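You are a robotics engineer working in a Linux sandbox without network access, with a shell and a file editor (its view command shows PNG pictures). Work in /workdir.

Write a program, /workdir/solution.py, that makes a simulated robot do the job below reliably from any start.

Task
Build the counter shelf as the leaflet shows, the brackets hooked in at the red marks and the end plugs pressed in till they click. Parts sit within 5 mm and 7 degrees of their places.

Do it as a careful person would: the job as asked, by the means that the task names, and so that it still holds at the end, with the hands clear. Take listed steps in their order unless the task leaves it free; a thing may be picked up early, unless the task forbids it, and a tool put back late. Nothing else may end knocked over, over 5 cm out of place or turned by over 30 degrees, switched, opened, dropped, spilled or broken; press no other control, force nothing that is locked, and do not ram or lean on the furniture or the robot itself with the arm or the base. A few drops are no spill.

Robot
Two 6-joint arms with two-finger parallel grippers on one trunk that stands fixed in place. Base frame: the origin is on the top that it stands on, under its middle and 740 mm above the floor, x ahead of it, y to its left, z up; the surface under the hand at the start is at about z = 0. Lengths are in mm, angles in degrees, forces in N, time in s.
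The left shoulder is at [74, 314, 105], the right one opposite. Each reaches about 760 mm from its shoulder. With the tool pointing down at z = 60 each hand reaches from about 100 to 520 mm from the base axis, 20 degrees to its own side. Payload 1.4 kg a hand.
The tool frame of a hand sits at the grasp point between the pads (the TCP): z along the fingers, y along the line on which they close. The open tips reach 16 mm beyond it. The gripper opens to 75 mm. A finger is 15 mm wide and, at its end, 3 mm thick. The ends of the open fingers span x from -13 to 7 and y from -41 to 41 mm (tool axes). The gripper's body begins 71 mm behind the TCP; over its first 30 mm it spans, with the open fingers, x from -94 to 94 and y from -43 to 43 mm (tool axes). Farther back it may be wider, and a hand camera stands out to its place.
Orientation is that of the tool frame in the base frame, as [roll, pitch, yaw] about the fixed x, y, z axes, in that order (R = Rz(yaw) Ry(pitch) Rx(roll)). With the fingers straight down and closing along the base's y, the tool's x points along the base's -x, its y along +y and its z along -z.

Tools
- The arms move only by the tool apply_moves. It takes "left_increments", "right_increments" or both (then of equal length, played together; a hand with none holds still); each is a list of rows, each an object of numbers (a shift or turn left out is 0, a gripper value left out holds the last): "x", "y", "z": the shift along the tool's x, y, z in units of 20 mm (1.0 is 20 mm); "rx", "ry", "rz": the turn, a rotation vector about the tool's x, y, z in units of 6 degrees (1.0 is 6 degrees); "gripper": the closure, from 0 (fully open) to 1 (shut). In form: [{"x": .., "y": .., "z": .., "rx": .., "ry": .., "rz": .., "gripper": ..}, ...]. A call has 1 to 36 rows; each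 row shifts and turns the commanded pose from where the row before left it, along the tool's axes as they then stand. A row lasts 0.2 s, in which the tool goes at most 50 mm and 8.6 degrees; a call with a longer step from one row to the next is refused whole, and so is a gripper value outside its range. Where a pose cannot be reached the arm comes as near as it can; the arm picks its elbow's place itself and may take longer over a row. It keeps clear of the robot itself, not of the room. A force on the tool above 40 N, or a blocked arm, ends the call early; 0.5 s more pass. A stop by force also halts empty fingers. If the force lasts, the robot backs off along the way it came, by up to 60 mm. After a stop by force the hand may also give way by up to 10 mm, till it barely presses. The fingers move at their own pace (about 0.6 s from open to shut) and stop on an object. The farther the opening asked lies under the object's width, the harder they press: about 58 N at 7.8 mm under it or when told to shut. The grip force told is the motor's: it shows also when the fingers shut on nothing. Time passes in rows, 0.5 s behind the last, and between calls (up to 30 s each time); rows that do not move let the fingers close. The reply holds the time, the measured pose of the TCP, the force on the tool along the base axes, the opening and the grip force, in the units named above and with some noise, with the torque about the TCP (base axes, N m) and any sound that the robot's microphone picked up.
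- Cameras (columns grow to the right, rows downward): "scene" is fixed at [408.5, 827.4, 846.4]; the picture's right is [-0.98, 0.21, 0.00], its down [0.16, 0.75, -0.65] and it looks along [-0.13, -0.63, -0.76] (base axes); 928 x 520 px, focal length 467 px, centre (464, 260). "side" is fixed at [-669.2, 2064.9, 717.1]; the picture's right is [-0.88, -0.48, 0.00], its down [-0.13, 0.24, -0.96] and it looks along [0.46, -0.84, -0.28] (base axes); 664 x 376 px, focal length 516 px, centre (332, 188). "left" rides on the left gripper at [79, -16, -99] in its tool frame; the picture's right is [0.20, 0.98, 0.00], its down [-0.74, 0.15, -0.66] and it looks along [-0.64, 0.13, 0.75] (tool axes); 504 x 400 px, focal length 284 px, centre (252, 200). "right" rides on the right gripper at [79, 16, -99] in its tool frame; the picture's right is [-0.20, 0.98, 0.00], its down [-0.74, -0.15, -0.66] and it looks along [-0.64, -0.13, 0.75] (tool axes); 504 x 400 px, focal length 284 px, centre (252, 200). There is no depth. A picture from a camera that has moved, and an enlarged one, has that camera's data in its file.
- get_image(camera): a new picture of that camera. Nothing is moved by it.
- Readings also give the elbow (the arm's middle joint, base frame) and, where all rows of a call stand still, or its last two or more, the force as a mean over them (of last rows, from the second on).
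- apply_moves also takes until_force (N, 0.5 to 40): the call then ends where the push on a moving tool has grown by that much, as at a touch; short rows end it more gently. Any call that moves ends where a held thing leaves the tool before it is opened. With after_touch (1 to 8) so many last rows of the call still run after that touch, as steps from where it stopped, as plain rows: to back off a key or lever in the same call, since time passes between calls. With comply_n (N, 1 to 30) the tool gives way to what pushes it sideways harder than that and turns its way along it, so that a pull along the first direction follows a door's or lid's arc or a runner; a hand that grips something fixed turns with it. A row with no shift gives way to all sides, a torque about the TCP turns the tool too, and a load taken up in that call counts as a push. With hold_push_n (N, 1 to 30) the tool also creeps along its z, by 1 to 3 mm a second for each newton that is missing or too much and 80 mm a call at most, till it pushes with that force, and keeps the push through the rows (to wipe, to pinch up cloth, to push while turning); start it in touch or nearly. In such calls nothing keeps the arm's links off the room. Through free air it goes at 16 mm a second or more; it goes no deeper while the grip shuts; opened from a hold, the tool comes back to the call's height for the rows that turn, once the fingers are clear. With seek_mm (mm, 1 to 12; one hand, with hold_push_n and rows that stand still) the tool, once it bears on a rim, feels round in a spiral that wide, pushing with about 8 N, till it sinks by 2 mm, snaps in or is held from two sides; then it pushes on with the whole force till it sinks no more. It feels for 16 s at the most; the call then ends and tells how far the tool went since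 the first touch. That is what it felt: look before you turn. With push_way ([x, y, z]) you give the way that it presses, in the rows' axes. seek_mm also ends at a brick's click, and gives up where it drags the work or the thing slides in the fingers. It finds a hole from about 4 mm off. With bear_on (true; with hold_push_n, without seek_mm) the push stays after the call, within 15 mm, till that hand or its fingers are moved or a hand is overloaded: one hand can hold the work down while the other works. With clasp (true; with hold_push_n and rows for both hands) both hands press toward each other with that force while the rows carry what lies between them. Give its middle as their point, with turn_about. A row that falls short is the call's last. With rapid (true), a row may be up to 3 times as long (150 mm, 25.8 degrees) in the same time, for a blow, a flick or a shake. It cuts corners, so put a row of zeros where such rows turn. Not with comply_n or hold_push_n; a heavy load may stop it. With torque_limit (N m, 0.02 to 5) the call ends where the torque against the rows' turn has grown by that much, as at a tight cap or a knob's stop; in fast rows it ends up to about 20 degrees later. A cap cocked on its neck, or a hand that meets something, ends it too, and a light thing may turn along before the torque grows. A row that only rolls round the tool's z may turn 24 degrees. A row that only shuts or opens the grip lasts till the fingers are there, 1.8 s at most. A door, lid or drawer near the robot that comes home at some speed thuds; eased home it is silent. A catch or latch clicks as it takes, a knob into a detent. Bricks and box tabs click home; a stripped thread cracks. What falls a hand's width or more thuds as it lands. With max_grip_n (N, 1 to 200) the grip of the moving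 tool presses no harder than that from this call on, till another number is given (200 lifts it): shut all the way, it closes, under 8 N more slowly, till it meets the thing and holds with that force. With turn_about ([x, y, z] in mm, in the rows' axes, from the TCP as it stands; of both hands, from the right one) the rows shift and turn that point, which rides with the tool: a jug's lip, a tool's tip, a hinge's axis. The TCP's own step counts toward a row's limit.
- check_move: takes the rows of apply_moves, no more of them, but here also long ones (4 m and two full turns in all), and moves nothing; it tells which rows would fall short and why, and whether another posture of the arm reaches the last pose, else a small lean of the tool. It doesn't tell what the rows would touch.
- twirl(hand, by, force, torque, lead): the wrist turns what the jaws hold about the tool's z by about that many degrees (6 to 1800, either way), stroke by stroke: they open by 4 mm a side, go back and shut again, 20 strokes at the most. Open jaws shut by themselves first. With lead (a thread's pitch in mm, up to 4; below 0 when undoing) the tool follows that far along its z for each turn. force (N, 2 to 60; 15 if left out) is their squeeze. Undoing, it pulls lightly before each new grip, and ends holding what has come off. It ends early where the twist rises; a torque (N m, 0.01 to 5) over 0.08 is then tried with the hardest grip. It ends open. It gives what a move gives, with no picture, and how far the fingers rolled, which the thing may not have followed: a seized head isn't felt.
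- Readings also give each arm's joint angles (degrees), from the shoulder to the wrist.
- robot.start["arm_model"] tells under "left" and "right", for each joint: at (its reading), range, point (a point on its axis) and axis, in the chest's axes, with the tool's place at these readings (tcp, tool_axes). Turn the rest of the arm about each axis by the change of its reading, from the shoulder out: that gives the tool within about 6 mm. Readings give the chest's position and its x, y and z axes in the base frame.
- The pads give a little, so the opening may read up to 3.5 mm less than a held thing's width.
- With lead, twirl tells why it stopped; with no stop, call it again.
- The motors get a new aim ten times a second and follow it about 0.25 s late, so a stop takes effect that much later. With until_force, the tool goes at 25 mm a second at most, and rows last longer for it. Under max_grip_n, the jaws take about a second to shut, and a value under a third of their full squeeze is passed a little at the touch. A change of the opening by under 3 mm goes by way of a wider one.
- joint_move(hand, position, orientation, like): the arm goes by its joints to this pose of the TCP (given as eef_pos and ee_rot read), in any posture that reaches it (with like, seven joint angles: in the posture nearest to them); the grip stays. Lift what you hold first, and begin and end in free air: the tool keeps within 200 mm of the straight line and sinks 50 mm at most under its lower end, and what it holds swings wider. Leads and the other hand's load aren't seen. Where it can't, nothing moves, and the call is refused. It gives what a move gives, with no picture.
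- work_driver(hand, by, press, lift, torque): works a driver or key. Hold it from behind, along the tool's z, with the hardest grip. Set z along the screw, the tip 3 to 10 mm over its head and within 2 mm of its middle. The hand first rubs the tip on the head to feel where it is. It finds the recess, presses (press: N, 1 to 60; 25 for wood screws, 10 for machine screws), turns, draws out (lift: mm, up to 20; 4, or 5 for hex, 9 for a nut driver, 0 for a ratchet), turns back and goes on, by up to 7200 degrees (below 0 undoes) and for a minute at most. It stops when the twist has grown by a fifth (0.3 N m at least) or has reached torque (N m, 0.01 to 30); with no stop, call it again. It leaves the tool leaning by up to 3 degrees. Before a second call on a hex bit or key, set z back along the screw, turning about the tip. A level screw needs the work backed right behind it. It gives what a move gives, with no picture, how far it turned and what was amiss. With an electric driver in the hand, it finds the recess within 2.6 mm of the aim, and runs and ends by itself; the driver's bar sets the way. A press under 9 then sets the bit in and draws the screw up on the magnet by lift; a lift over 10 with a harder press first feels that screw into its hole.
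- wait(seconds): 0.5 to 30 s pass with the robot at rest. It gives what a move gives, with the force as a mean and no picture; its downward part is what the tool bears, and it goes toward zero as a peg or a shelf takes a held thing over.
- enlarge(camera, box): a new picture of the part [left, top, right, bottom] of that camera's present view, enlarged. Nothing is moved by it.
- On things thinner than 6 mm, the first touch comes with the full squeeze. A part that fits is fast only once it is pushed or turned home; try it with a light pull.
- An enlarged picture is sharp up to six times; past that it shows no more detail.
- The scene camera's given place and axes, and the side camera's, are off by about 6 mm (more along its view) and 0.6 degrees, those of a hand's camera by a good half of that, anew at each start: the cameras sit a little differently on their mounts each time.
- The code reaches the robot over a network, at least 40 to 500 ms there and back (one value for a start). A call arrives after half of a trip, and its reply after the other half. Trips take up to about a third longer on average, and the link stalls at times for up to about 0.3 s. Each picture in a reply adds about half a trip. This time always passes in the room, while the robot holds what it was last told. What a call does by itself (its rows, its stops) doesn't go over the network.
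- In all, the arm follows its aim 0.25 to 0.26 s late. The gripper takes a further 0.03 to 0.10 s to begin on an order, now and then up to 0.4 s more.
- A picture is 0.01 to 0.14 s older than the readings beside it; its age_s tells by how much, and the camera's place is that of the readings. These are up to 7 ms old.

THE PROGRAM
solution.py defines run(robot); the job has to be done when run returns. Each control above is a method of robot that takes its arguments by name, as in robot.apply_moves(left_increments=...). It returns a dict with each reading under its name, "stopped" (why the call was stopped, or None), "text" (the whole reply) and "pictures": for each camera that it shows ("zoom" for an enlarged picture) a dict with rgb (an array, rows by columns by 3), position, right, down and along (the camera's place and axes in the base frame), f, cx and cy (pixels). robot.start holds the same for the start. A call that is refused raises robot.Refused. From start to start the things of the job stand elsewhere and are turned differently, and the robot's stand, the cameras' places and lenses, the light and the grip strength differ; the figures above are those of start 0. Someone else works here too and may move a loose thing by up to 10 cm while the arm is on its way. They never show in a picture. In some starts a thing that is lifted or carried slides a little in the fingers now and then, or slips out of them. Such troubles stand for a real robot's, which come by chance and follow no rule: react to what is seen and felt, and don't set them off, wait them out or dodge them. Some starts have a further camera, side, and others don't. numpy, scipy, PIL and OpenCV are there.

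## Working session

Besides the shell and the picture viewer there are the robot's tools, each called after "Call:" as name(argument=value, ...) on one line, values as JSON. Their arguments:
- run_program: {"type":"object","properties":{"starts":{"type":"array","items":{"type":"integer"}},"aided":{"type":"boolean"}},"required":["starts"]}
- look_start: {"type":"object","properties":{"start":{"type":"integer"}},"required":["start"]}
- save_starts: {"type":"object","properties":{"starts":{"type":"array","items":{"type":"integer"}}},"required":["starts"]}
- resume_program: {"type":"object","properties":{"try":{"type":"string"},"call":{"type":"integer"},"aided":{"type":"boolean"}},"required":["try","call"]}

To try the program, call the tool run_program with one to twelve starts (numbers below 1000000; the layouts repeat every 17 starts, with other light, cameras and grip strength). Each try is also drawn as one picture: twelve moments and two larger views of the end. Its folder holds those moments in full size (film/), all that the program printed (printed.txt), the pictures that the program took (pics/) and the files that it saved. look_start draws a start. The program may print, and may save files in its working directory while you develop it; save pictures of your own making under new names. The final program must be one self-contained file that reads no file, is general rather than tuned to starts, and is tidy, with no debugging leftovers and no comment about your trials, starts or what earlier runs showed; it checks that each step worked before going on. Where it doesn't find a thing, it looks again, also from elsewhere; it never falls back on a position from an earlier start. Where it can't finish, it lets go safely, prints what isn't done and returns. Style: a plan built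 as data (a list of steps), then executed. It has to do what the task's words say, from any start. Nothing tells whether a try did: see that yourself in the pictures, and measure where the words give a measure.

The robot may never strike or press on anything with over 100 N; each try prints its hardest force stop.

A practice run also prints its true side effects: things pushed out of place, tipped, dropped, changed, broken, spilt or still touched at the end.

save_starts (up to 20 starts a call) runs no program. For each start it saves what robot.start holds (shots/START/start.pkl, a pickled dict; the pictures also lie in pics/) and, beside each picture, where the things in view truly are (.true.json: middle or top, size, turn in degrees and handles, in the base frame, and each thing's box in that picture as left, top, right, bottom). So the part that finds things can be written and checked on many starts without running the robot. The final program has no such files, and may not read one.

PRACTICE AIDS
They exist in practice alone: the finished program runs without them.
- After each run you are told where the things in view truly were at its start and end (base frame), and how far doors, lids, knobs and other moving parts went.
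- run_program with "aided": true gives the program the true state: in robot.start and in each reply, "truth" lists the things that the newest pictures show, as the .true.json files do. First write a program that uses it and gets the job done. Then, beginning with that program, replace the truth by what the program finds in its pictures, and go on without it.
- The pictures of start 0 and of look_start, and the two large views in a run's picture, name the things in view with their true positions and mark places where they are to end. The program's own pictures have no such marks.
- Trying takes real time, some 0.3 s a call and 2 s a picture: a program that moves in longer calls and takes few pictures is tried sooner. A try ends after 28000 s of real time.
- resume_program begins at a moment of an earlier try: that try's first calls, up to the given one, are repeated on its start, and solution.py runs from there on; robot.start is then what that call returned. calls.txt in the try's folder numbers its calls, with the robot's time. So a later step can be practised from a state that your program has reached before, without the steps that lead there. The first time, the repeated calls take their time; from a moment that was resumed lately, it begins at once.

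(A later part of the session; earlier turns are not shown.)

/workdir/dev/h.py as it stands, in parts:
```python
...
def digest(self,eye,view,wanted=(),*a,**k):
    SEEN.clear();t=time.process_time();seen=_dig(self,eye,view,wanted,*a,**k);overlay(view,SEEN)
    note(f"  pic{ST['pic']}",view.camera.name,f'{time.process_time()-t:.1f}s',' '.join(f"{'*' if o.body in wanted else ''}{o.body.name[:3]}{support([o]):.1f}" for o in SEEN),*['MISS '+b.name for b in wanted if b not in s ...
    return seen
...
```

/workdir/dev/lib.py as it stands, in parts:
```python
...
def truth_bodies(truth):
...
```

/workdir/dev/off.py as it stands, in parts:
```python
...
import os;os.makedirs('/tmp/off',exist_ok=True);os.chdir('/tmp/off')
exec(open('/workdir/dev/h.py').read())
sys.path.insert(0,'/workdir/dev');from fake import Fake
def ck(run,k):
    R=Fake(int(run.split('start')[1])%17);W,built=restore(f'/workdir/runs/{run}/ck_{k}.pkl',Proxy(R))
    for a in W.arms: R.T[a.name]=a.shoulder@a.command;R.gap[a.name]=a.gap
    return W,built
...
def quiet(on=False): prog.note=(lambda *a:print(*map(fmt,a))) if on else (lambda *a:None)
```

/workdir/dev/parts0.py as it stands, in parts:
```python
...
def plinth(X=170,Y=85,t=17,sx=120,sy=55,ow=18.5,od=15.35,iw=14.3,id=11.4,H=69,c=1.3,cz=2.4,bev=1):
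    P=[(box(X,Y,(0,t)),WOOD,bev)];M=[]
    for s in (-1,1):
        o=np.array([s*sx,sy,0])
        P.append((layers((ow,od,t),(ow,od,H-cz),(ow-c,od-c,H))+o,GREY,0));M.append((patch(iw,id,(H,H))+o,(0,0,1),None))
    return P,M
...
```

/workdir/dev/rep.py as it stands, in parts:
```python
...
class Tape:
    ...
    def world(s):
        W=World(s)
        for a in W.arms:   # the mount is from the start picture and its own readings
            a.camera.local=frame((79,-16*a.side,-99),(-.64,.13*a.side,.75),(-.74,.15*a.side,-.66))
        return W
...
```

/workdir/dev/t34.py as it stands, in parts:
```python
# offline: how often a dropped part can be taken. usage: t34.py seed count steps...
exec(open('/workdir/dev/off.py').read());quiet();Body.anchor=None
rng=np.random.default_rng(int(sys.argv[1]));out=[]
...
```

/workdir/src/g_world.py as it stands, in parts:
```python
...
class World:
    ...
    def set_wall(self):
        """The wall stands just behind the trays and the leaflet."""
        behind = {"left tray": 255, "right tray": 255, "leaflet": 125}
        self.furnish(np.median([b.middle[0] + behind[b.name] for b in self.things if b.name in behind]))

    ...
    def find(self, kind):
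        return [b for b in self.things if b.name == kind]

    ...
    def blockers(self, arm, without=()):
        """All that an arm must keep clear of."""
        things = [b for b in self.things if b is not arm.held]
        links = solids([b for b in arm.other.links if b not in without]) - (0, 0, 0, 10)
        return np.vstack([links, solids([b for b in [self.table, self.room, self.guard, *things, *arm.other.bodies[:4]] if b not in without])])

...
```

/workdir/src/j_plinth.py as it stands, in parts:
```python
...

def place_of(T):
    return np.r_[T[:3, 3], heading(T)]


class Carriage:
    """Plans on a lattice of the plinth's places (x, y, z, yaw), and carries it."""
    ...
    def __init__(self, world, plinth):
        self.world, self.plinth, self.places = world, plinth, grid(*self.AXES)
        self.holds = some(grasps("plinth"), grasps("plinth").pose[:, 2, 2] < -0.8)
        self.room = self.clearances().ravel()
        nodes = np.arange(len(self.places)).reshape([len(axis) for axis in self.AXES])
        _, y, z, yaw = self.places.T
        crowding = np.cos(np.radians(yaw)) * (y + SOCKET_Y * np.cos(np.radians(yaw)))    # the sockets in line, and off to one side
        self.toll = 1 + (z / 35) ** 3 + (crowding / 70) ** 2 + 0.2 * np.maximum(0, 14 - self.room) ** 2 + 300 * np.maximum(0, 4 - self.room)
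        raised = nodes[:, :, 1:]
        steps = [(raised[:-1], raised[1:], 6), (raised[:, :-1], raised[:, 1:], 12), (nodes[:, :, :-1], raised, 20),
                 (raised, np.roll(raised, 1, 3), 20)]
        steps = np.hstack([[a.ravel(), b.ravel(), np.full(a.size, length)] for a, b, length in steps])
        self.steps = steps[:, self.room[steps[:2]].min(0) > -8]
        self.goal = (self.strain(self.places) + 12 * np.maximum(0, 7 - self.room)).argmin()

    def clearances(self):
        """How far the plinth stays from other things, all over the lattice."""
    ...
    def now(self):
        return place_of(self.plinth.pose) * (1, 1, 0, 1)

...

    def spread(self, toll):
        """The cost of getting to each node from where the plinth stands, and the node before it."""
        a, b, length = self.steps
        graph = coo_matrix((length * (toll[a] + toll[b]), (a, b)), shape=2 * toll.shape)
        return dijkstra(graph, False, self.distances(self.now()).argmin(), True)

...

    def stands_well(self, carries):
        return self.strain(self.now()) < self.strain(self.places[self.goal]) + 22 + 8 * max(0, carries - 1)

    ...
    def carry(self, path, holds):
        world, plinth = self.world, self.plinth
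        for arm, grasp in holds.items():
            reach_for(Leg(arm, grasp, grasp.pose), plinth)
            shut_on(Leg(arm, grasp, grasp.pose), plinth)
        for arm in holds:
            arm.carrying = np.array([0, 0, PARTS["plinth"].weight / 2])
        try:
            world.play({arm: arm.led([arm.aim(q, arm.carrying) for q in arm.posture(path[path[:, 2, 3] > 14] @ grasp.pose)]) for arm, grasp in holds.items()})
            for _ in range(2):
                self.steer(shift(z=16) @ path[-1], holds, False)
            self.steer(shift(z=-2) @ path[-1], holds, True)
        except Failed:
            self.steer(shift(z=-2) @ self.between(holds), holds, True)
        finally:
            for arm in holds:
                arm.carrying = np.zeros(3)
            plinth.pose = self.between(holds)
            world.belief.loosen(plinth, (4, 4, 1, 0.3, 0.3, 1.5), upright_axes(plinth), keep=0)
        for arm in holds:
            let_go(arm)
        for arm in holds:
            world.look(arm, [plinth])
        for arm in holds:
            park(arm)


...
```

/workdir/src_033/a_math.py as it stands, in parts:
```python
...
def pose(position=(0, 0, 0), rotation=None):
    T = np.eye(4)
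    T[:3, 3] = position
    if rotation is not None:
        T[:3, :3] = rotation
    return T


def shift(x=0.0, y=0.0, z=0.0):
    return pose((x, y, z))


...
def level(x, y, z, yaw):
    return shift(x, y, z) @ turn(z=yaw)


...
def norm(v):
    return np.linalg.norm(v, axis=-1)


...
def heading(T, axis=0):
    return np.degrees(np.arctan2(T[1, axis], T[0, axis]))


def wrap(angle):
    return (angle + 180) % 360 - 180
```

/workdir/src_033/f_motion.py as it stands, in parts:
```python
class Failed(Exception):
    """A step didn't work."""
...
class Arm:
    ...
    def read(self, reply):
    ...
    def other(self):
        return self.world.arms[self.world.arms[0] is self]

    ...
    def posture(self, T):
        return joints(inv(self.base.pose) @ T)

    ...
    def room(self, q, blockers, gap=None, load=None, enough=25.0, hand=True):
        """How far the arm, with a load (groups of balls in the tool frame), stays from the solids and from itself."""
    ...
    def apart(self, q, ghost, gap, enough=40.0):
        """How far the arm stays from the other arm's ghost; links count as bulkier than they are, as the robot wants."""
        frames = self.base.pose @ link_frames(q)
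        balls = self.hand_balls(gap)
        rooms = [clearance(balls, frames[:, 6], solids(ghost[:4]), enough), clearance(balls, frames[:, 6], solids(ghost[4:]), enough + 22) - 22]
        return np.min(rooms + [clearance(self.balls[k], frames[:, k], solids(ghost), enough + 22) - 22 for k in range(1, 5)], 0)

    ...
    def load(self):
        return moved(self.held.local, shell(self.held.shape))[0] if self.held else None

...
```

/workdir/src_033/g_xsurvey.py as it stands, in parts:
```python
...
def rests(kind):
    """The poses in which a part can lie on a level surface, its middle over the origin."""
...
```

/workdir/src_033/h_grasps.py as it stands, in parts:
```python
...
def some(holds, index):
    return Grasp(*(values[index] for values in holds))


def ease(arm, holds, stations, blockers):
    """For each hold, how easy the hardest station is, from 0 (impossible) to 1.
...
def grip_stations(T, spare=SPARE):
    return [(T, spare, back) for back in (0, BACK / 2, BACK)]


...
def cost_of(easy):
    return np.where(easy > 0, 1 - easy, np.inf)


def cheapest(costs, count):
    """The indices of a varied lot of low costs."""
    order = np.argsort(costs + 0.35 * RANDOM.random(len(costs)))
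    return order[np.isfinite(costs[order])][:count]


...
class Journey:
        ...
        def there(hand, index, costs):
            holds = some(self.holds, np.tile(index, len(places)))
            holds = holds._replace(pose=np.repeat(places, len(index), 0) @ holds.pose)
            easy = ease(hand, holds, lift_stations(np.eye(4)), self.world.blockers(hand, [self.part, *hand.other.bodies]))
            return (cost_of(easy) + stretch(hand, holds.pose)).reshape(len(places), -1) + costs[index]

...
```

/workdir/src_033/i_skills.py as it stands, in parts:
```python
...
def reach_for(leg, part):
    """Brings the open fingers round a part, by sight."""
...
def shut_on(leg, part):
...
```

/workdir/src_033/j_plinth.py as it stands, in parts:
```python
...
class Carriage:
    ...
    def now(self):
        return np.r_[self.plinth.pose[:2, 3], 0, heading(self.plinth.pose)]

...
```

```bash
cd /workdir; export OMP_NUM_THREADS=1; cat > /tmp/e.py <<'EOF'
import sys; sys.path.insert(0,'/workdir/dev'); from rp import rep
s=open('/workdir/src/j_plinth.py').read()
a=s.index('    def spread(self');b=s.index('    def stands_well')
s=s[:a]+'''    def paths_from(self, start):
        """The cost of getting from a place to each node, and a function that gives the plinth's poses on the way there."""
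        a, b, length = self.steps
        toll = self.toll + 2 * np.sin(self.places @ RANDOM.normal(0, (0.01, 0.01, 0, 0.03))) ** 2 * (self.world.setbacks > 0)
        away = self.places - start
        costs, previous = dijkstra(coo_matrix((length * (toll[a] + toll[b]), (a, b)), shape=2 * toll.shape), False,
                                   norm(np.c_[away[:, :3], 3 * wrap(away[:, 3])]).argmin(), True)

        def path(*nodes):
            while previous[nodes[0]] >= 0:
                nodes = (previous[nodes[0]], *nodes)
            places = np.vstack([start, start + (0, 0, 25, 0), self.places[list(nodes[1:])]])
            places[:, 3] = np.unwrap(places[:, 3], period=360)
            places = np.repeat(places, 2, 0)
            for _ in range(3):
                places[1:-1] = (places[:-2] + places[1:-1] + places[2:]) / 3
            return np.array([level(*p) for p in places])

        return costs + cost_of(abs(wrap(away[:, 3])) < 120), path

    def pairs(self, path):
        """For the left hand's holds against the right one's: how well the two serve all along a path."""
        left, right = arms = self.world.arms
        holds, poses = self.holds, path[np.linspace(0, len(path) - 1, 4 + len(path) // 8).astype(int)]
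        stations = [(T, 0, 0) for T in poses[1:-1]] + grip_stations(poses[0], self.spare) + grip_stations(poses[-1], self.spare)
        easy = [ease(arm, holds, stations, self.world.blockers(arm, [self.plinth, *arm.other.bodies])) for arm in arms]
        value = np.outer(*easy) * (np.outer(holds.pose[:, 0, 3], holds.pose[:, 0, 3]) < 0)
        for T in poses:
            p, q = (arm.posture(T @ holds.pose) for arm in arms)
            for j in np.nonzero(value.any(0))[0]:
                i, ghost = np.nonzero(value[:, j])[0], right.ghost(q[j], 55)
                value[i, j] *= left.apart(p[i], ghost, 55) > max(3, 15 - 2 * self.world.setbacks)
        return value

    def plan(self):
        """The next carry, as a path and a grasp for each arm: to the goal, or else to a stop where the hands change sockets."""
        places, (costs, path_to), (rests, path_back) = self.places, self.paths_from(self.now()), self.paths_from(self.places[self.goal])
        end = self.goal
        if costs[end] == np.inf or not self.pairs(path_to(end)).any():
            nodes = np.nonzero((places[:, 2] == 0) & (self.room > 4) & (costs < np.inf) & (np.minimum(costs, rests) > 250))[0]
            nodes = nodes[cheapest(np.minimum(costs + rests, 3e4)[nodes] / 2e4 - np.minimum(self.room[nodes], 11) / 15, len(nodes))]
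            nodes = nodes[np.sort(np.unique(places[nodes] // (30, 36, 1, 7.5), axis=0, return_index=True)[1])[:90]]
            worth = np.array([self.pairs(path_to(node)).max() for node in nodes]) * np.minimum(self.room[nodes], 11) / (3000 + costs[nodes])
            onward = [self.pairs(path_back(node)).max() / (3000 + rests[node]) if w and rests[node] < np.inf else 0 for node, w in zip(nodes, worth)]
            if not worth.any():
                raise Failed("no way to carry the plinth")
            end = nodes[(worth * (onward if any(onward) else RANDOM.random(len(nodes)) / (30 + abs(wrap(places[nodes, 3] + 90))))).argmax()]
        value = self.pairs(path_to(end))
        best = np.unravel_index(cheapest(3 * cost_of(value.ravel()), 1)[0], value.shape)
        return path_to(end), {arm: some(self.holds, k) for arm, k in zip(self.world.arms, best)}

'''+s[b:]
s=s.replace('''def place_of(T):
    return np.r_[T[:3, 3], heading(T)]


''','').replace("return place_of(self.plinth.pose) * (1, 1, 0, 1)","return np.r_[self.plinth.pose[:2, 3], 0, heading(self.plinth.pose)]")
s=s.replace('''        self.room = self.clearances().ravel()
''','''        self.room, self.spare = self.clearances().ravel(), max(8, 14 - 2 * world.setbacks)
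''').replace('''            reach_for(Leg(arm, grasp, grasp.pose), plinth)
            shut_on(Leg(arm, grasp, grasp.pose), plinth)
''','''            leg = Leg(arm, grasp, grasp.pose, self.spare)
            reach_for(leg, plinth)
            shut_on(leg, plinth)
''')
open('/workdir/src/j_plinth.py','w').write(s)
EOF
python3 /tmp/e.py
cat > /tmp/t.py <<'EOF'
exec(open('/workdir/dev/off.py').read());quiet()
W,built=ck('033_start134',0)
for b in truth_bodies(json.load(open('/workdir/shots/truth15.json'))): W.add(b.name,shift(1.5,0,0)@b.pose,(1,.3))
if not W.find('leaflet'): W.add('leaflet',level(469.8,-30.8,0,-88),(1,1))
W.set_wall();(p,)=W.find('plinth')
place_of=lambda T:np.r_[T[:3,3],heading(T)]
for here_ in ((191.1,-22.1,0,75.5),(191.1,-22.1,0,75.5),(175,-105.9,0,15.1),(158.3,-143,0,-1.5)):
  p.pose=level(*here_);t=time.process_time();C=Carriage(W,p)
  for k in range(5):
    try: path,h=C.plan()
    except Failed: print('F');break
    print(here_,place_of(path[-1]).round(),path[:,2,3].max(),f'{time.process_time()-t:.1f}s', C.pairs(path).max().round(2),(C.pairs(path)>0).sum());p.pose=path[-1]
    if C.stands_well(1):break
EOF
python3 /tmp/t.py 2>&1 | cut -c1-150; cat src/i_skills.py
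```

```text
(191.1, -22.1, 0, 75.5) [ 182. -132.    0.    7.] 30.0 12.0s 0.98 4
(191.1, -22.1, 0, 75.5) [272.   0.   0. -90.] 50.0 12.5s 0.86 3
(191.1, -22.1, 0, 75.5) [ 170. -156.    0.    0.] 30.0 12.0s 1.0 3
(191.1, -22.1, 0, 75.5) [272.   0.   0. -90.] 50.0 12.6s 0.86 8
(175, -105.9, 0, 15.1) [ 182. -132.    0.    7.] 30.0 8.9s 0.77 14
(175, -105.9, 0, 15.1) [272.   0.   0. -90.] 50.0 9.4s 0.86 3
(158.3, -143, 0, -1.5) [272.   0.   0. -90.] 50.0 2.7s 0.48 3
# ---------------------------------------------------------------------------
# Handling the parts
# ---------------------------------------------------------------------------

def note(*words):
    pass


def park(arm):
    if arm.sweep(arm.q, arm.rest) > 40:
        arm.go(arm.rest)


def approach(arm, T):
    """Moves coarsely to near a pose; the other arm makes way if it must."""
    goal = arm.posture(arm.stand_off(T))
    if not arm.other.shut and arm.room(goal, solids(arm.other.bodies), load=arm.load(), enough=70)[0] < 65:
        park(arm.other)
        goal = arm.posture(arm.stand_off(T))
    try:
        arm.go(goal)
    except Failed:
        if arm.other.shut or arm.other.sweep(arm.other.q, arm.other.rest) < 40:
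            raise
        park(arm.other)
        arm.go(goal)


def reach_for(leg, part):
    """Brings the open fingers round a part, by sight."""
    arm, world = leg.arm, leg.arm.world
    arm.set_gap(leg.grasp.width + leg.spare)
    approach(arm, part.pose @ leg.entry @ shift(z=-BACK))
    world.unsettle(part, 2)
    for attempt in range(3):
        if part not in world.look(arm, [part]):
            world.errors.append(part)
            raise Lost(part)
        miss = difference(part.pose @ leg.entry @ shift(z=8 - BACK), arm.hand.pose)
        note("pre", miss)
        if attempt and norm(miss[:3]) < min(5, 0.28 * leg.spare):
            break
        arm.hover(part.pose @ leg.entry @ shift(z=8 - BACK), pace=4)
    for attempt in range(3):
        miss = arm.hover(part.pose @ leg.entry)
        note("at", miss)
        if norm(miss[:3]) < 2.2 + 0.5 * attempt:
            break


def rub(arm, T, way, push):
    """Sets the fingertips at a pose and draws them along a way, bearing on with a push."""
    note("low", arm.glide(T, push=push, pace=2, strength=2, fade=4), arm.force)
    try:
        arm.carrying = push + max(0.4 * norm(push), 0.6) * unit(way)
        note("rub", arm.glide(shift(*way) @ T, strength=1.5, fade=4), arm.force)
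    finally:
        arm.carrying = np.zeros(3)


def drag(part, arm, tool, push, way, end):
    note("drag", arm.name, (part.pose @ tool)[:3, 2], part.middle, push, way)
    arm.pinch_air()
    approach(arm, part.pose @ tool @ shift(z=-BACK))
    arm.world.unsettle(part, 2)
    arm.world.look(arm, [part])
    arm.hover(part.pose @ tool @ shift(z=-12))
    rub(arm, part.pose @ tool, way, push)
    part.pose = end
    part.anchor = part.anchor if part.anchor is None else shift(*way / 2) @ part.anchor
    arm.glide(arm.hand.pose @ shift(z=-BACK), pace=4, strength=2, fade=4)


def shut_on(leg, part):
    arm, grasp = leg.arm, leg.grasp
    if grasp.gape:
        rub(arm, shift(z=-3) @ part.pose @ leg.entry, 22 * (part.pose @ grasp.pose)[:3, 2], np.array([0, 0, -1.5]))
    elif grasp.rough:
        arm.set_gap(grasp.width + 9)
        note("low", arm.glide(part.pose @ leg.entry @ shift(z=6), push=(0, 0, -1.5), strength=2, fade=6), arm.force)
    arm.set_gap(0)
    note("gap", arm.gap, grasp.width)
    if not -4 - 4 * grasp.rough < arm.gap - grasp.width < 2.5 + 8 * grasp.rough:
        arm.set_gap(grasp.width + leg.spare)
        let_go(arm)
        arm.world.errors.append(part)
        raise Lost(part)


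def grip(leg, part):
    """Takes hold of a part. It then lies flat between the pads, about where it was."""
    arm, grasp, belief = leg.arm, leg.grasp, leg.arm.world.belief
    shut_on(leg, part)
    off = np.eye(4) if grasp.gape else inv(part.pose @ leg.entry) @ arm.hand.pose
    belief.attach(part, arm.hand)
    part.local = inv(grasp.pose @ shift(off[0, 3], 0, off[2, 3]) @ turn(y=rotvec(off)[1]))
    spread = np.array((1.5, 0.2, 1.5, 0.3, 1.5, 0.3)) * (1 + norm(rotvec(inv(leg.entry) @ grasp.pose)) / 15)
    belief.loosen(part, (3, 0.3, 4, 2, 4, 1) if grasp.gape else (3, 2, 3, 9, 5, 8) if grasp.rough else spread, arm.hand.pose, keep=0)
    arm.held, arm.rough = part, bool(grasp.rough)


def let_go(arm):
    arm.held = None
    if arm.shut:
        arm.set_gap(arm.gap + SPARE)
    for back in (BACK, BACK - 7, BACK - 14):
        with contextlib.suppress(Barred):
            note("back", back, arm.glide(arm.hand.pose @ shift(z=-back), pace=4, strength=2, fade=4))
            break


def check_hold(arm):
    """Sees how the part lies in the fingers now."""
    part, world = arm.held, arm.world
    world.unsettle(part, 3)
    before = part.local
    view = world.view(arm)
    world.digest(arm, view, [part])
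    note("slid", difference(inv(before), inv(part.local)))
    if part.name in FLIPS and part.anchor is not None:
        T, lead = turned_over(part, FLIPS[part.name], [(view, screens([b for b in world.scenery(arm) if b is not part]))])
        if lead > 2:
            part.pose = part.pose @ T
            world.belief.loosen(part, (1, 0.5), keep=0)


def pick(leg, part):
    arm = leg.arm
    reach_for(leg, part)
    grip(leg, part)
    note("lift", arm.glide(shift(z=LIFT) @ arm.hand.pose, pace=4, strength=2.2, fade=4))
    check_hold(arm)


def put_down(arm, T):
    part, belief = arm.held, arm.world.belief
    approach(arm, shift(z=15) @ T @ inv(part.local))
    check_hold(arm)
    arm.hover(shift(z=10) @ T @ inv(part.local))
    note("down", arm.glide(shift(z=-2) @ T @ inv(part.local), push=(0, 0, -1), pace=2))
    belief.attach(part, None)
    part.pose = shift(*part.pose[:2, 3] - T[:2, 3]) @ T
    belief.loosen(part, (3, 3, 0.5, 0.5, 0.5, 3), upright_axes(part), keep=0)
    part.anchor = part.pose
    let_go(arm)
    arm.world.look(arm, [part])


def set_aside(arm):
    """Lays the part in a hand on a free spot of the table, as flat as the hand allows."""
    part, world, count = arm.held, arm.world, 4000
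    lying = np.array(rests(part.name))[RANDOM.integers(part.name != "plug" and part.name != "board", len(rests(part.name)), count)]
    askew = RANDOM.standard_normal((count, 2)) * RANDOM.choice((0, 10, 40), (count, 1))
    x, y, yaw = RANDOM.uniform((130, -560, 0), (480, 660, 360), (count, 3)).T
    places = spun(spun(lying, np.column_stack([x, y, 0 * x, askew, 0 * x]), part.centre), np.outer(yaw, np.eye(6)[5]), part.centre)
    heights = RANDOM.choice((0, 0, 8, 20), count)
    places[:, 2, 3] = heights - (places[:, 2, :3] @ part.shape.corners.T).min(1)
    room = clearance(shell(part.shape), places, solids([world.room] + [b for b in world.things if b is not part]), 40.0)
    holds = Grasp(places @ inv(part.local), np.full(count, arm.gap))
    easy = ease(arm, holds, lift_stations(np.eye(4)), world.blockers(arm, arm.other.bodies)) * (room > 15)
    easy *= world.beyond(moved(places, part.shape.corners[:, [0, 1, 2, 2]])).max(1) < 0
    if not easy.any():
        raise Failed(f"no room to put the {part.name} down")
    put_down(arm, places[np.where(easy > 0, 0.3 * easy + room / 80 - norm(askew) / 20 - heights / 10 - stretch(arm, holds.pose), -99).argmax()])


def hand_over(leg, part):
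    taker, giver = leg.arm, leg.arm.other
    approach(giver, leg.at @ inv(part.local))
    check_hold(giver)
    note("offer", giver.hover(leg.at @ inv(part.local), pace=5, fade=6))
    reach_for(leg, part)
    grip(leg, part)
    giver.held = None
    taker.world.play({arm: arm.aim(arm.q)[None] for arm in (taker, giver)}, rapid=True)
    let_go(giver)
    check_hold(taker)
    park(giver)


def take(leg, part):
    """Does one leg of a journey. Gives whether the part then lies in the hand as planned."""
    note("leg", leg.arm.name, leg.grasp.pose[:3, 3], leg.grasp.pose[:3, 2], leg.grasp.pose[:3, 0], leg.grasp.width, leg.grasp.firmness, leg.spare, norm(rotvec(inv(leg.entry) @ leg.grasp.pose)))
    if leg.rests:
        put_down(leg.arm.world.holder(part), leg.at)
    if leg.at is not None and not leg.rests:
        hand_over(leg, part)
    elif not leg.arm.held:
        pick(leg, part)
    off = difference(inv(part.local), leg.grasp.pose)
    return norm(off[:3]) < 5 and norm(off[3:]) < 4


def site(step, supports):
    """Where a step's part belongs, from the parts that bear it."""
    T = supports[0].pose
    if len(supports) == 2:
        U = supports[1].pose
        up = T[:3, 2] + U[:3, 2]
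        along = unit(U[:3, 3] - T[:3, 3])
        T = frame((T[:3, 3] + U[:3, 3]) / 2, up - (up @ along) * along, np.cross(up, along))
    return T @ shift(*step.offset)


def bearer(supports):
    """The part that a fitted one goes along with."""
    return supports[0].chain()[0 if len(supports) == 1 else -1]


def is_seated(part, place):
    spec = PARTS[part.name]
    points = np.vstack([spec.keys, part.centre])
    return any(abs(apply(inv(place @ turn(z=angle)) @ part.pose, points) - points).max() < 4.8 for angle in spec.turns)


class Fitting:
    """Puts the part in a hand into its place, watched by all cameras that see it."""

    def __init__(self, arm, step, supports, place):
        self.arm, self.world, self.part, self.step, self.supports = arm, arm.world, arm.held, step, supports
        self.spec, self.turn = PARTS[step.kind], turn(z=180 * ((inv(site(step, supports)) @ place)[0, 0] < 0))
        self.eyes = [arm, arm.world]

    def goal(self, stage):
        return site(self.step, self.supports) @ self.turn @ shift(*self.spec.way[stage][0]) if stage is not None \
            else site(self.step, self.supports) @ self.turn

    def tool(self, stage):
        return self.goal(stage) @ inv(self.part.local)

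    def miss(self, stage):
        """How far the key points are from a stage of the way, along the part's axes."""
        return abs(apply(inv(self.goal(stage)) @ self.part.pose, self.spec.keys) - self.spec.keys).max(0)

    def spots(self):
        return apply(self.goal(None), self.step.spots)

    def look(self):
        bodies = [self.part, *self.supports]
        return [b for eye in self.eyes for b in self.world.look(eye, bodies, self.spots())]

    def doubt(self):
        """How unsure the key points are, each against the nearest part that is to bear it."""
        keys = self.spec.keys
        nearest = np.argmin([norm(apply(self.part.pose, keys) - b.middle) for b in self.supports], 0)
        return np.max([self.world.belief.spreads(self.part, self.supports[k], keys[nearest == k]) for k in set(nearest)], 0)

    def call_watcher(self):
        """Brings the other hand's camera to where it sees most."""
        arm, watcher, world = self.arm, self.arm.other, self.world
        ghosts = [b for k in range(len(self.spec.way)) for b in arm.ghost(arm.posture(self.tool(k)))] if arm.held else []
        ghosts += arm.ghost(arm.posture(self.tool(None) @ shift(z=-BACK)), 75) if arm.held else []
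        if world.send_to(watcher, world.vantages(watcher, self.spots(), [self.part, *self.supports], ghosts)):
            self.eyes = [watcher, arm, world]
        note("watcher", watcher in self.eyes)

    def line_up(self, offset):
        for attempt in range(7):
            self.arm.hover(self.goal(0) @ shift(*offset) @ inv(self.part.local), fade=10 if attempt < 3 else 16)
            if attempt < 2 or attempt % 2:
                self.look()
            miss = abs(apply(inv(self.goal(0) @ shift(*offset)) @ self.part.pose, self.spec.keys) - self.spec.keys).max(0)
            note("miss", miss, "doubt", self.doubt())
            if (miss < np.array(self.spec.slack) * (1 + 0.1 * attempt)).all():
                return

    def back_out(self, stage):
        for back in range(stage - 1, -1, -1):
            self.arm.glide(self.tool(back), pace=2, strength=2.3, fade=5)

    def caught(self):
        return self.miss(None).max() < self.spec.caught

    def push_in(self):
        """Follows the way. Where it is held up, it comes back out and gives False."""
        for stage, (_, push, near) in list(enumerate(self.spec.way))[-1 if self.caught() else 1:]:
            with contextlib.suppress(Failed):
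                self.arm.glide(self.tool(stage), push=self.goal(None)[:3, :3] @ push, pace=2, strength=2.3, fade=7)
            self.world.unsettle(self.part, 1)
            self.look()
            note("stage", stage, self.miss(stage), self.arm.force)
            if self.miss(stage).max() > near and not self.world.clicked and not self.caught():
                self.back_out(stage)
                return False
        return True

    def release(self):
        """Lets go, and gives whether the part then sits in its place."""
        world, part = self.world, self.part
        world.belief.attach(part, bearer(self.supports))
        held = part.local
        let_go(self.arm)
        for again in (False, True):
            if again:
                self.call_watcher()
            part.local = held
            away = difference(part.pose, self.goal(None), part.centre)[:3]
            part.pose = blend(part.pose, self.goal(None), 0.5)
            world.belief.loosen(part, (1 + again, (1 + again) * 60 / (40 + part.shape.radius)), keep=0)
            world.belief.loosen(part, (0, 0, 0.4 * norm(away), 0, 0, 0))
            seen = self.look()
            note("final", self.miss(None), difference(part.pose, self.goal(None)), part in seen)
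            if part in seen and is_seated(part, self.goal(None)):
                return True
        world.belief.attach(part, None)
        if part not in seen:
            raise Lost(part)
        return False

    def press(self):
        """Presses on the part's top with shut fingers, ever harder till it has clicked."""
        arm, world, up = self.arm, self.world, self.goal(None)[:3, 2]
        arm.pinch_air()
        tip = min(grid((-6, 6), 0, 15), key=lambda point: arm.hand.pose[:3, :3] @ point @ up)
        T = shift(*apply(self.part.pose, (0, 0, 14)) - apply(arm.hand.pose, tip)) @ arm.hand.pose
        arm.hover(shift(*9 * up) @ T)
        arm.glide(shift(*-2 * up) @ T, push=-2 * up, pace=2, strength=2, fade=4)
        q, sideways = arm.q, np.zeros(3)
        for force in (6, 10, 14, 18, 22, 26):
            if force < 15 or not world.clicked:
                world.play({arm: np.linspace(joints(arm.command), arm.aim(q, -force * up - sideways) + arm.bias, 5)[1:]}, rapid=True)
                sideways += 0.5 * ((arm.force @ up) * up - arm.force)
                note("press", force, arm.force, world.clicked)
        world.play({arm: np.linspace(joints(arm.command), arm.aim(q), 8)[1:]}, rapid=True)
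        arm.glide(shift(*9 * up) @ T @ shift(z=-20), pace=4, strength=2, fade=4)
        return world.clicked

    def prepare(self, attempt):
        """Lines the part up before its place, with more care at each attempt."""
        for body in [self.part, self.supports[0].chain()[-1]] if attempt else self.supports:
            self.world.unsettle(body, 0.7 + min(attempt, 2))
        self.look()
        note("first", self.miss(0), "doubt", self.doubt())
        if attempt or (self.doubt() > 0.4 * np.array(self.spec.slack)).any():
            self.call_watcher()
            self.look()
        self.line_up(RANDOM.standard_normal(3) * np.minimum(self.spec.slack, 1.5) * 0.25 * max(0, attempt - 1))

    def run(self):
        arm, part = self.arm, self.part
        self.world.clicked = False
        approach(arm, self.tool(0))
        check_hold(arm)
        for attempt in range(4):
            if not self.caught():
                self.prepare(attempt)
            if self.push_in():
                again = Leg(arm, Grasp(inv(part.local), arm.gap + 0.5), inv(part.local))
                if self.release():
                    return
                reach_for(again, part)
                grip(again, part)
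                if not self.caught():
                    self.back_out(len(self.spec.way))
        raise Failed(f"the {self.step.name} doesn't go in")
```

```bash
cd /workdir; export OMP_NUM_THREADS=1; (python3 dev/t35.py 1 1 5 6 11 13 15 15 15 10 10 0 2 3 4 7 8 9 12 14 16 > /tmp/t35_1.txt 2>&1 &) ; grep -n "=====\|FAILED\|why\|SURVEY\|COMPARE\|STOPPED\|drag\| leg " runs/033_start130/log.txt | cut -c1-190 | head -70
```

```text
8:   24 c16 ===== plinth 0
229:  120 c48 SURVEY rounds 5 missing [] cpu 70.46
230:  120 c48 COMPARE lef2/0 upr2/0 boa2/0 rig3/1 upr2/1 boa3/1 lea5/0 pli2/0 rai4/175 bra3/1 bra2/1 bra193/178 rai2/0 bra2/1 plu2/7 plu3/1
306:  275 c131 STOPPED apply_moves stopped in row 34 (right hand): the held thing left the tool; the commanded pose is now the measured one
368:  386 c192 ===== left upright 0
370:  386 c192 leg left [0.0 -5.9 141.0] [0.0 1.0 -0.2] [0.0 -0.2 -1.0] 26.20 0.97 18.00 0.00
433:  461 c255 ===== right upright 0
435:  461 c255 leg right [0.0 -5.9 141.0] [0.0 1.0 -0.2] [0.0 -0.2 -1.0] 26.20 0.97 18.00 0.00
438:  466 c259 FAILED <prog.Body object at 0x7f34086ba250>
439:  466 c259    why Lost ['upright'] ['fit_part', 'fetch', 'take', 'pick', 'reach_for']
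444:  471 c265 ===== right upright 1
479:  481 c273 SURVEY rounds 2 missing [] cpu 10.38
484:  496 c275 drag right [0.2 -0.2 -0.9] [369.8 -299.2 24.1] [0.0 -0.0 -0.0] [35.5 -6.3 0.0]
494:  519 c289 FAILED <prog.Body object at 0x7f34086b9e50>
495:  519 c289    why Lost ['upright'] ['fit_part', 'fetch']
500:  523 c295 ===== right upright 2
535:  533 c303 SURVEY rounds 2 missing [] cpu 11.88
540:  549 c305 drag right [0.2 -0.1 -1.0] [396.3 -301.3 24.2] [0.2 1.7 -3.6] [-10.3 12.3 0.0]
549:  569 c317 FAILED <prog.Body object at 0x7f34086b9c50>
550:  569 c317    why Lost ['upright'] ['fit_part', 'fetch']
556:  577 c325 ===== right upright 3
607:  602 c341 SURVEY rounds 3 missing [] cpu 19.91
612:  615 c343 drag right [0.2 -0.1 -1.0] [395.7 -300.7 23.8] [0.2 2.2 -3.3] [-29.5 20.6 0.0]
621:  636 c355 FAILED <prog.Body object at 0x7f34086baa50>
622:  636 c355    why Lost ['upright'] ['fit_part', 'fetch']
627:  641 c361 ===== right upright 4
660:  650 c369 SURVEY rounds 2 missing [] cpu 10.08
663:  663 c371 leg left [5.9 0.0 79.0] [-1.0 0.0 0.2] [0.2 0.0 1.0] 20.00 0.63 7.00 0.00
681:  696 c389 leg right [0.0 -5.6 202.1] [0.0 0.9 -0.3] [0.0 -0.3 -0.9] 26.20 0.62 18.00 0.00
690:  721 c401 FAILED <prog.Body object at 0x7f34086b9150>
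691:  721 c401    why Lost ['upright'] ['fit_part', 'fetch', 'take', 'hand_over', 'reach_for']
696:  730 c407 ===== right upright 5
698:  730 c407 leg left [10.4 -0.2 78.4] [-1.0 -0.0 0.2] [0.2 0.0 1.0] 20.30 1.00 18.00 0.00
699:  730 c407 leg right [0.0 -5.9 219.0] [0.0 1.0 0.2] [0.0 0.2 -1.0] 26.20 0.54 18.00 0.00
707:  744 c415 FAILED <prog.Body object at 0x7f34086b9150>
708:  744 c415    why Lost ['upright'] ['fit_part', 'fetch', 'take', 'hand_over', 'reach_for']
713:  754 c421 ===== right upright 6
715:  754 c421 leg left [10.2 -0.2 78.0] [-1.0 -0.0 0.2] [0.2 0.0 1.0] 20.30 1.00 18.00 0.00
716:  754 c421 leg right [0.0 -5.2 223.0] [0.0 0.9 -0.5] [0.0 -0.5 -0.9] 26.20 0.50 18.00 0.00
789:  859 c495 ===== lower left bracket 0
791:  859 c495 leg left [0.0 -69.9 -8.4] [0.0 0.6 -0.8] [0.0 -0.8 -0.6] 13.60 0.96 18.00 0.00
862:  938 c566 ===== lower right bracket 0
865:  938 c566 leg right [0.0 -30.6 -9.1] [0.0 0.8 -0.6] [0.0 -0.6 -0.8] 13.60 0.96 18.00 0.00
993: 1058 c689 FAILED the lower right bracket doesn't go in
994: 1058 c689    why Failed [''] ['fit_part', 'run']
999: 1065 c695 ===== lower right bracket 1
1001: 1065 c695 leg right [0.6 -30.3 -9.9] [0.0 0.8 -0.6] [0.0 -0.6 -0.8] 13.50 1.00 18.00 0.00
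1111: 1152 c800 FAILED the lower right bracket doesn't go in
1112: 1152 c800    why Failed [''] ['fit_part', 'run']
1117: 1158 c806 ===== lower right bracket 2
1119: 1158 c806 leg right [0.7 -30.2 -10.0] [0.0 0.8 -0.6] [-0.0 -0.6 -0.8] 13.50 1.00 18.00 0.00
1266: 1279 c946 FAILED the lower right bracket doesn't go in
1267: 1279 c946    why Failed [''] ['fit_part', 'run']
1272: 1286 c952 ===== lower right bracket 3
1274: 1286 c952 leg right [0.7 -30.1 -10.0] [0.0 0.8 -0.6] [0.0 -0.6 -0.8] 13.50 1.00 18.00 0.00
1412: 1397 c1085 FAILED the lower right bracket doesn't go in
1413: 1397 c1085    why Failed [''] ['fit_part', 'run']
1418: 1404 c1091 ===== lower right bracket 4
1420: 1404 c1091 leg right [0.7 -30.2 -10.0] [0.0 0.8 -0.6] [-0.0 -0.6 -0.8] 13.50 1.00 18.00 0.00
1535: 1497 c1201 FAILED the lower right bracket doesn't go in
1536: 1497 c1201    why Failed [''] ['fit_part', 'run']
1541: 1502 c1207 ===== lower right bracket 5
1543: 1502 c1207 leg right [0.6 -30.2 -9.9] [0.0 0.8 -0.6] [0.0 -0.6 -0.8] 13.50 1.00 18.00 0.00
1544: 1502 c1207 leg left [0.0 -96.0 -19.0] [0.0 0.0 1.0] [0.0 -1.0 0.0] 13.60 0.85 18.00 0.00
1568: 1543 c1233 leg right [0.0 -69.0 -0.8] [0.0 0.5 -0.9] [0.0 -0.9 -0.5] 13.60 0.78 18.00 0.00
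1710: 1697 c1370 FAILED the lower right bracket doesn't go in
1711: 1697 c1370    why Failed [''] ['fit_part', 'run']
1716: 1704 c1376 ===== lower right bracket 6
1718: 1704 c1376 leg right [0.3 -69.4 -0.8] [0.0 0.5 -0.9] [0.0 -0.9 -0.5] 13.50 1.00 18.00 0.00
1818: 1808 c1473 FAILED the lower right bracket doesn't go in
```

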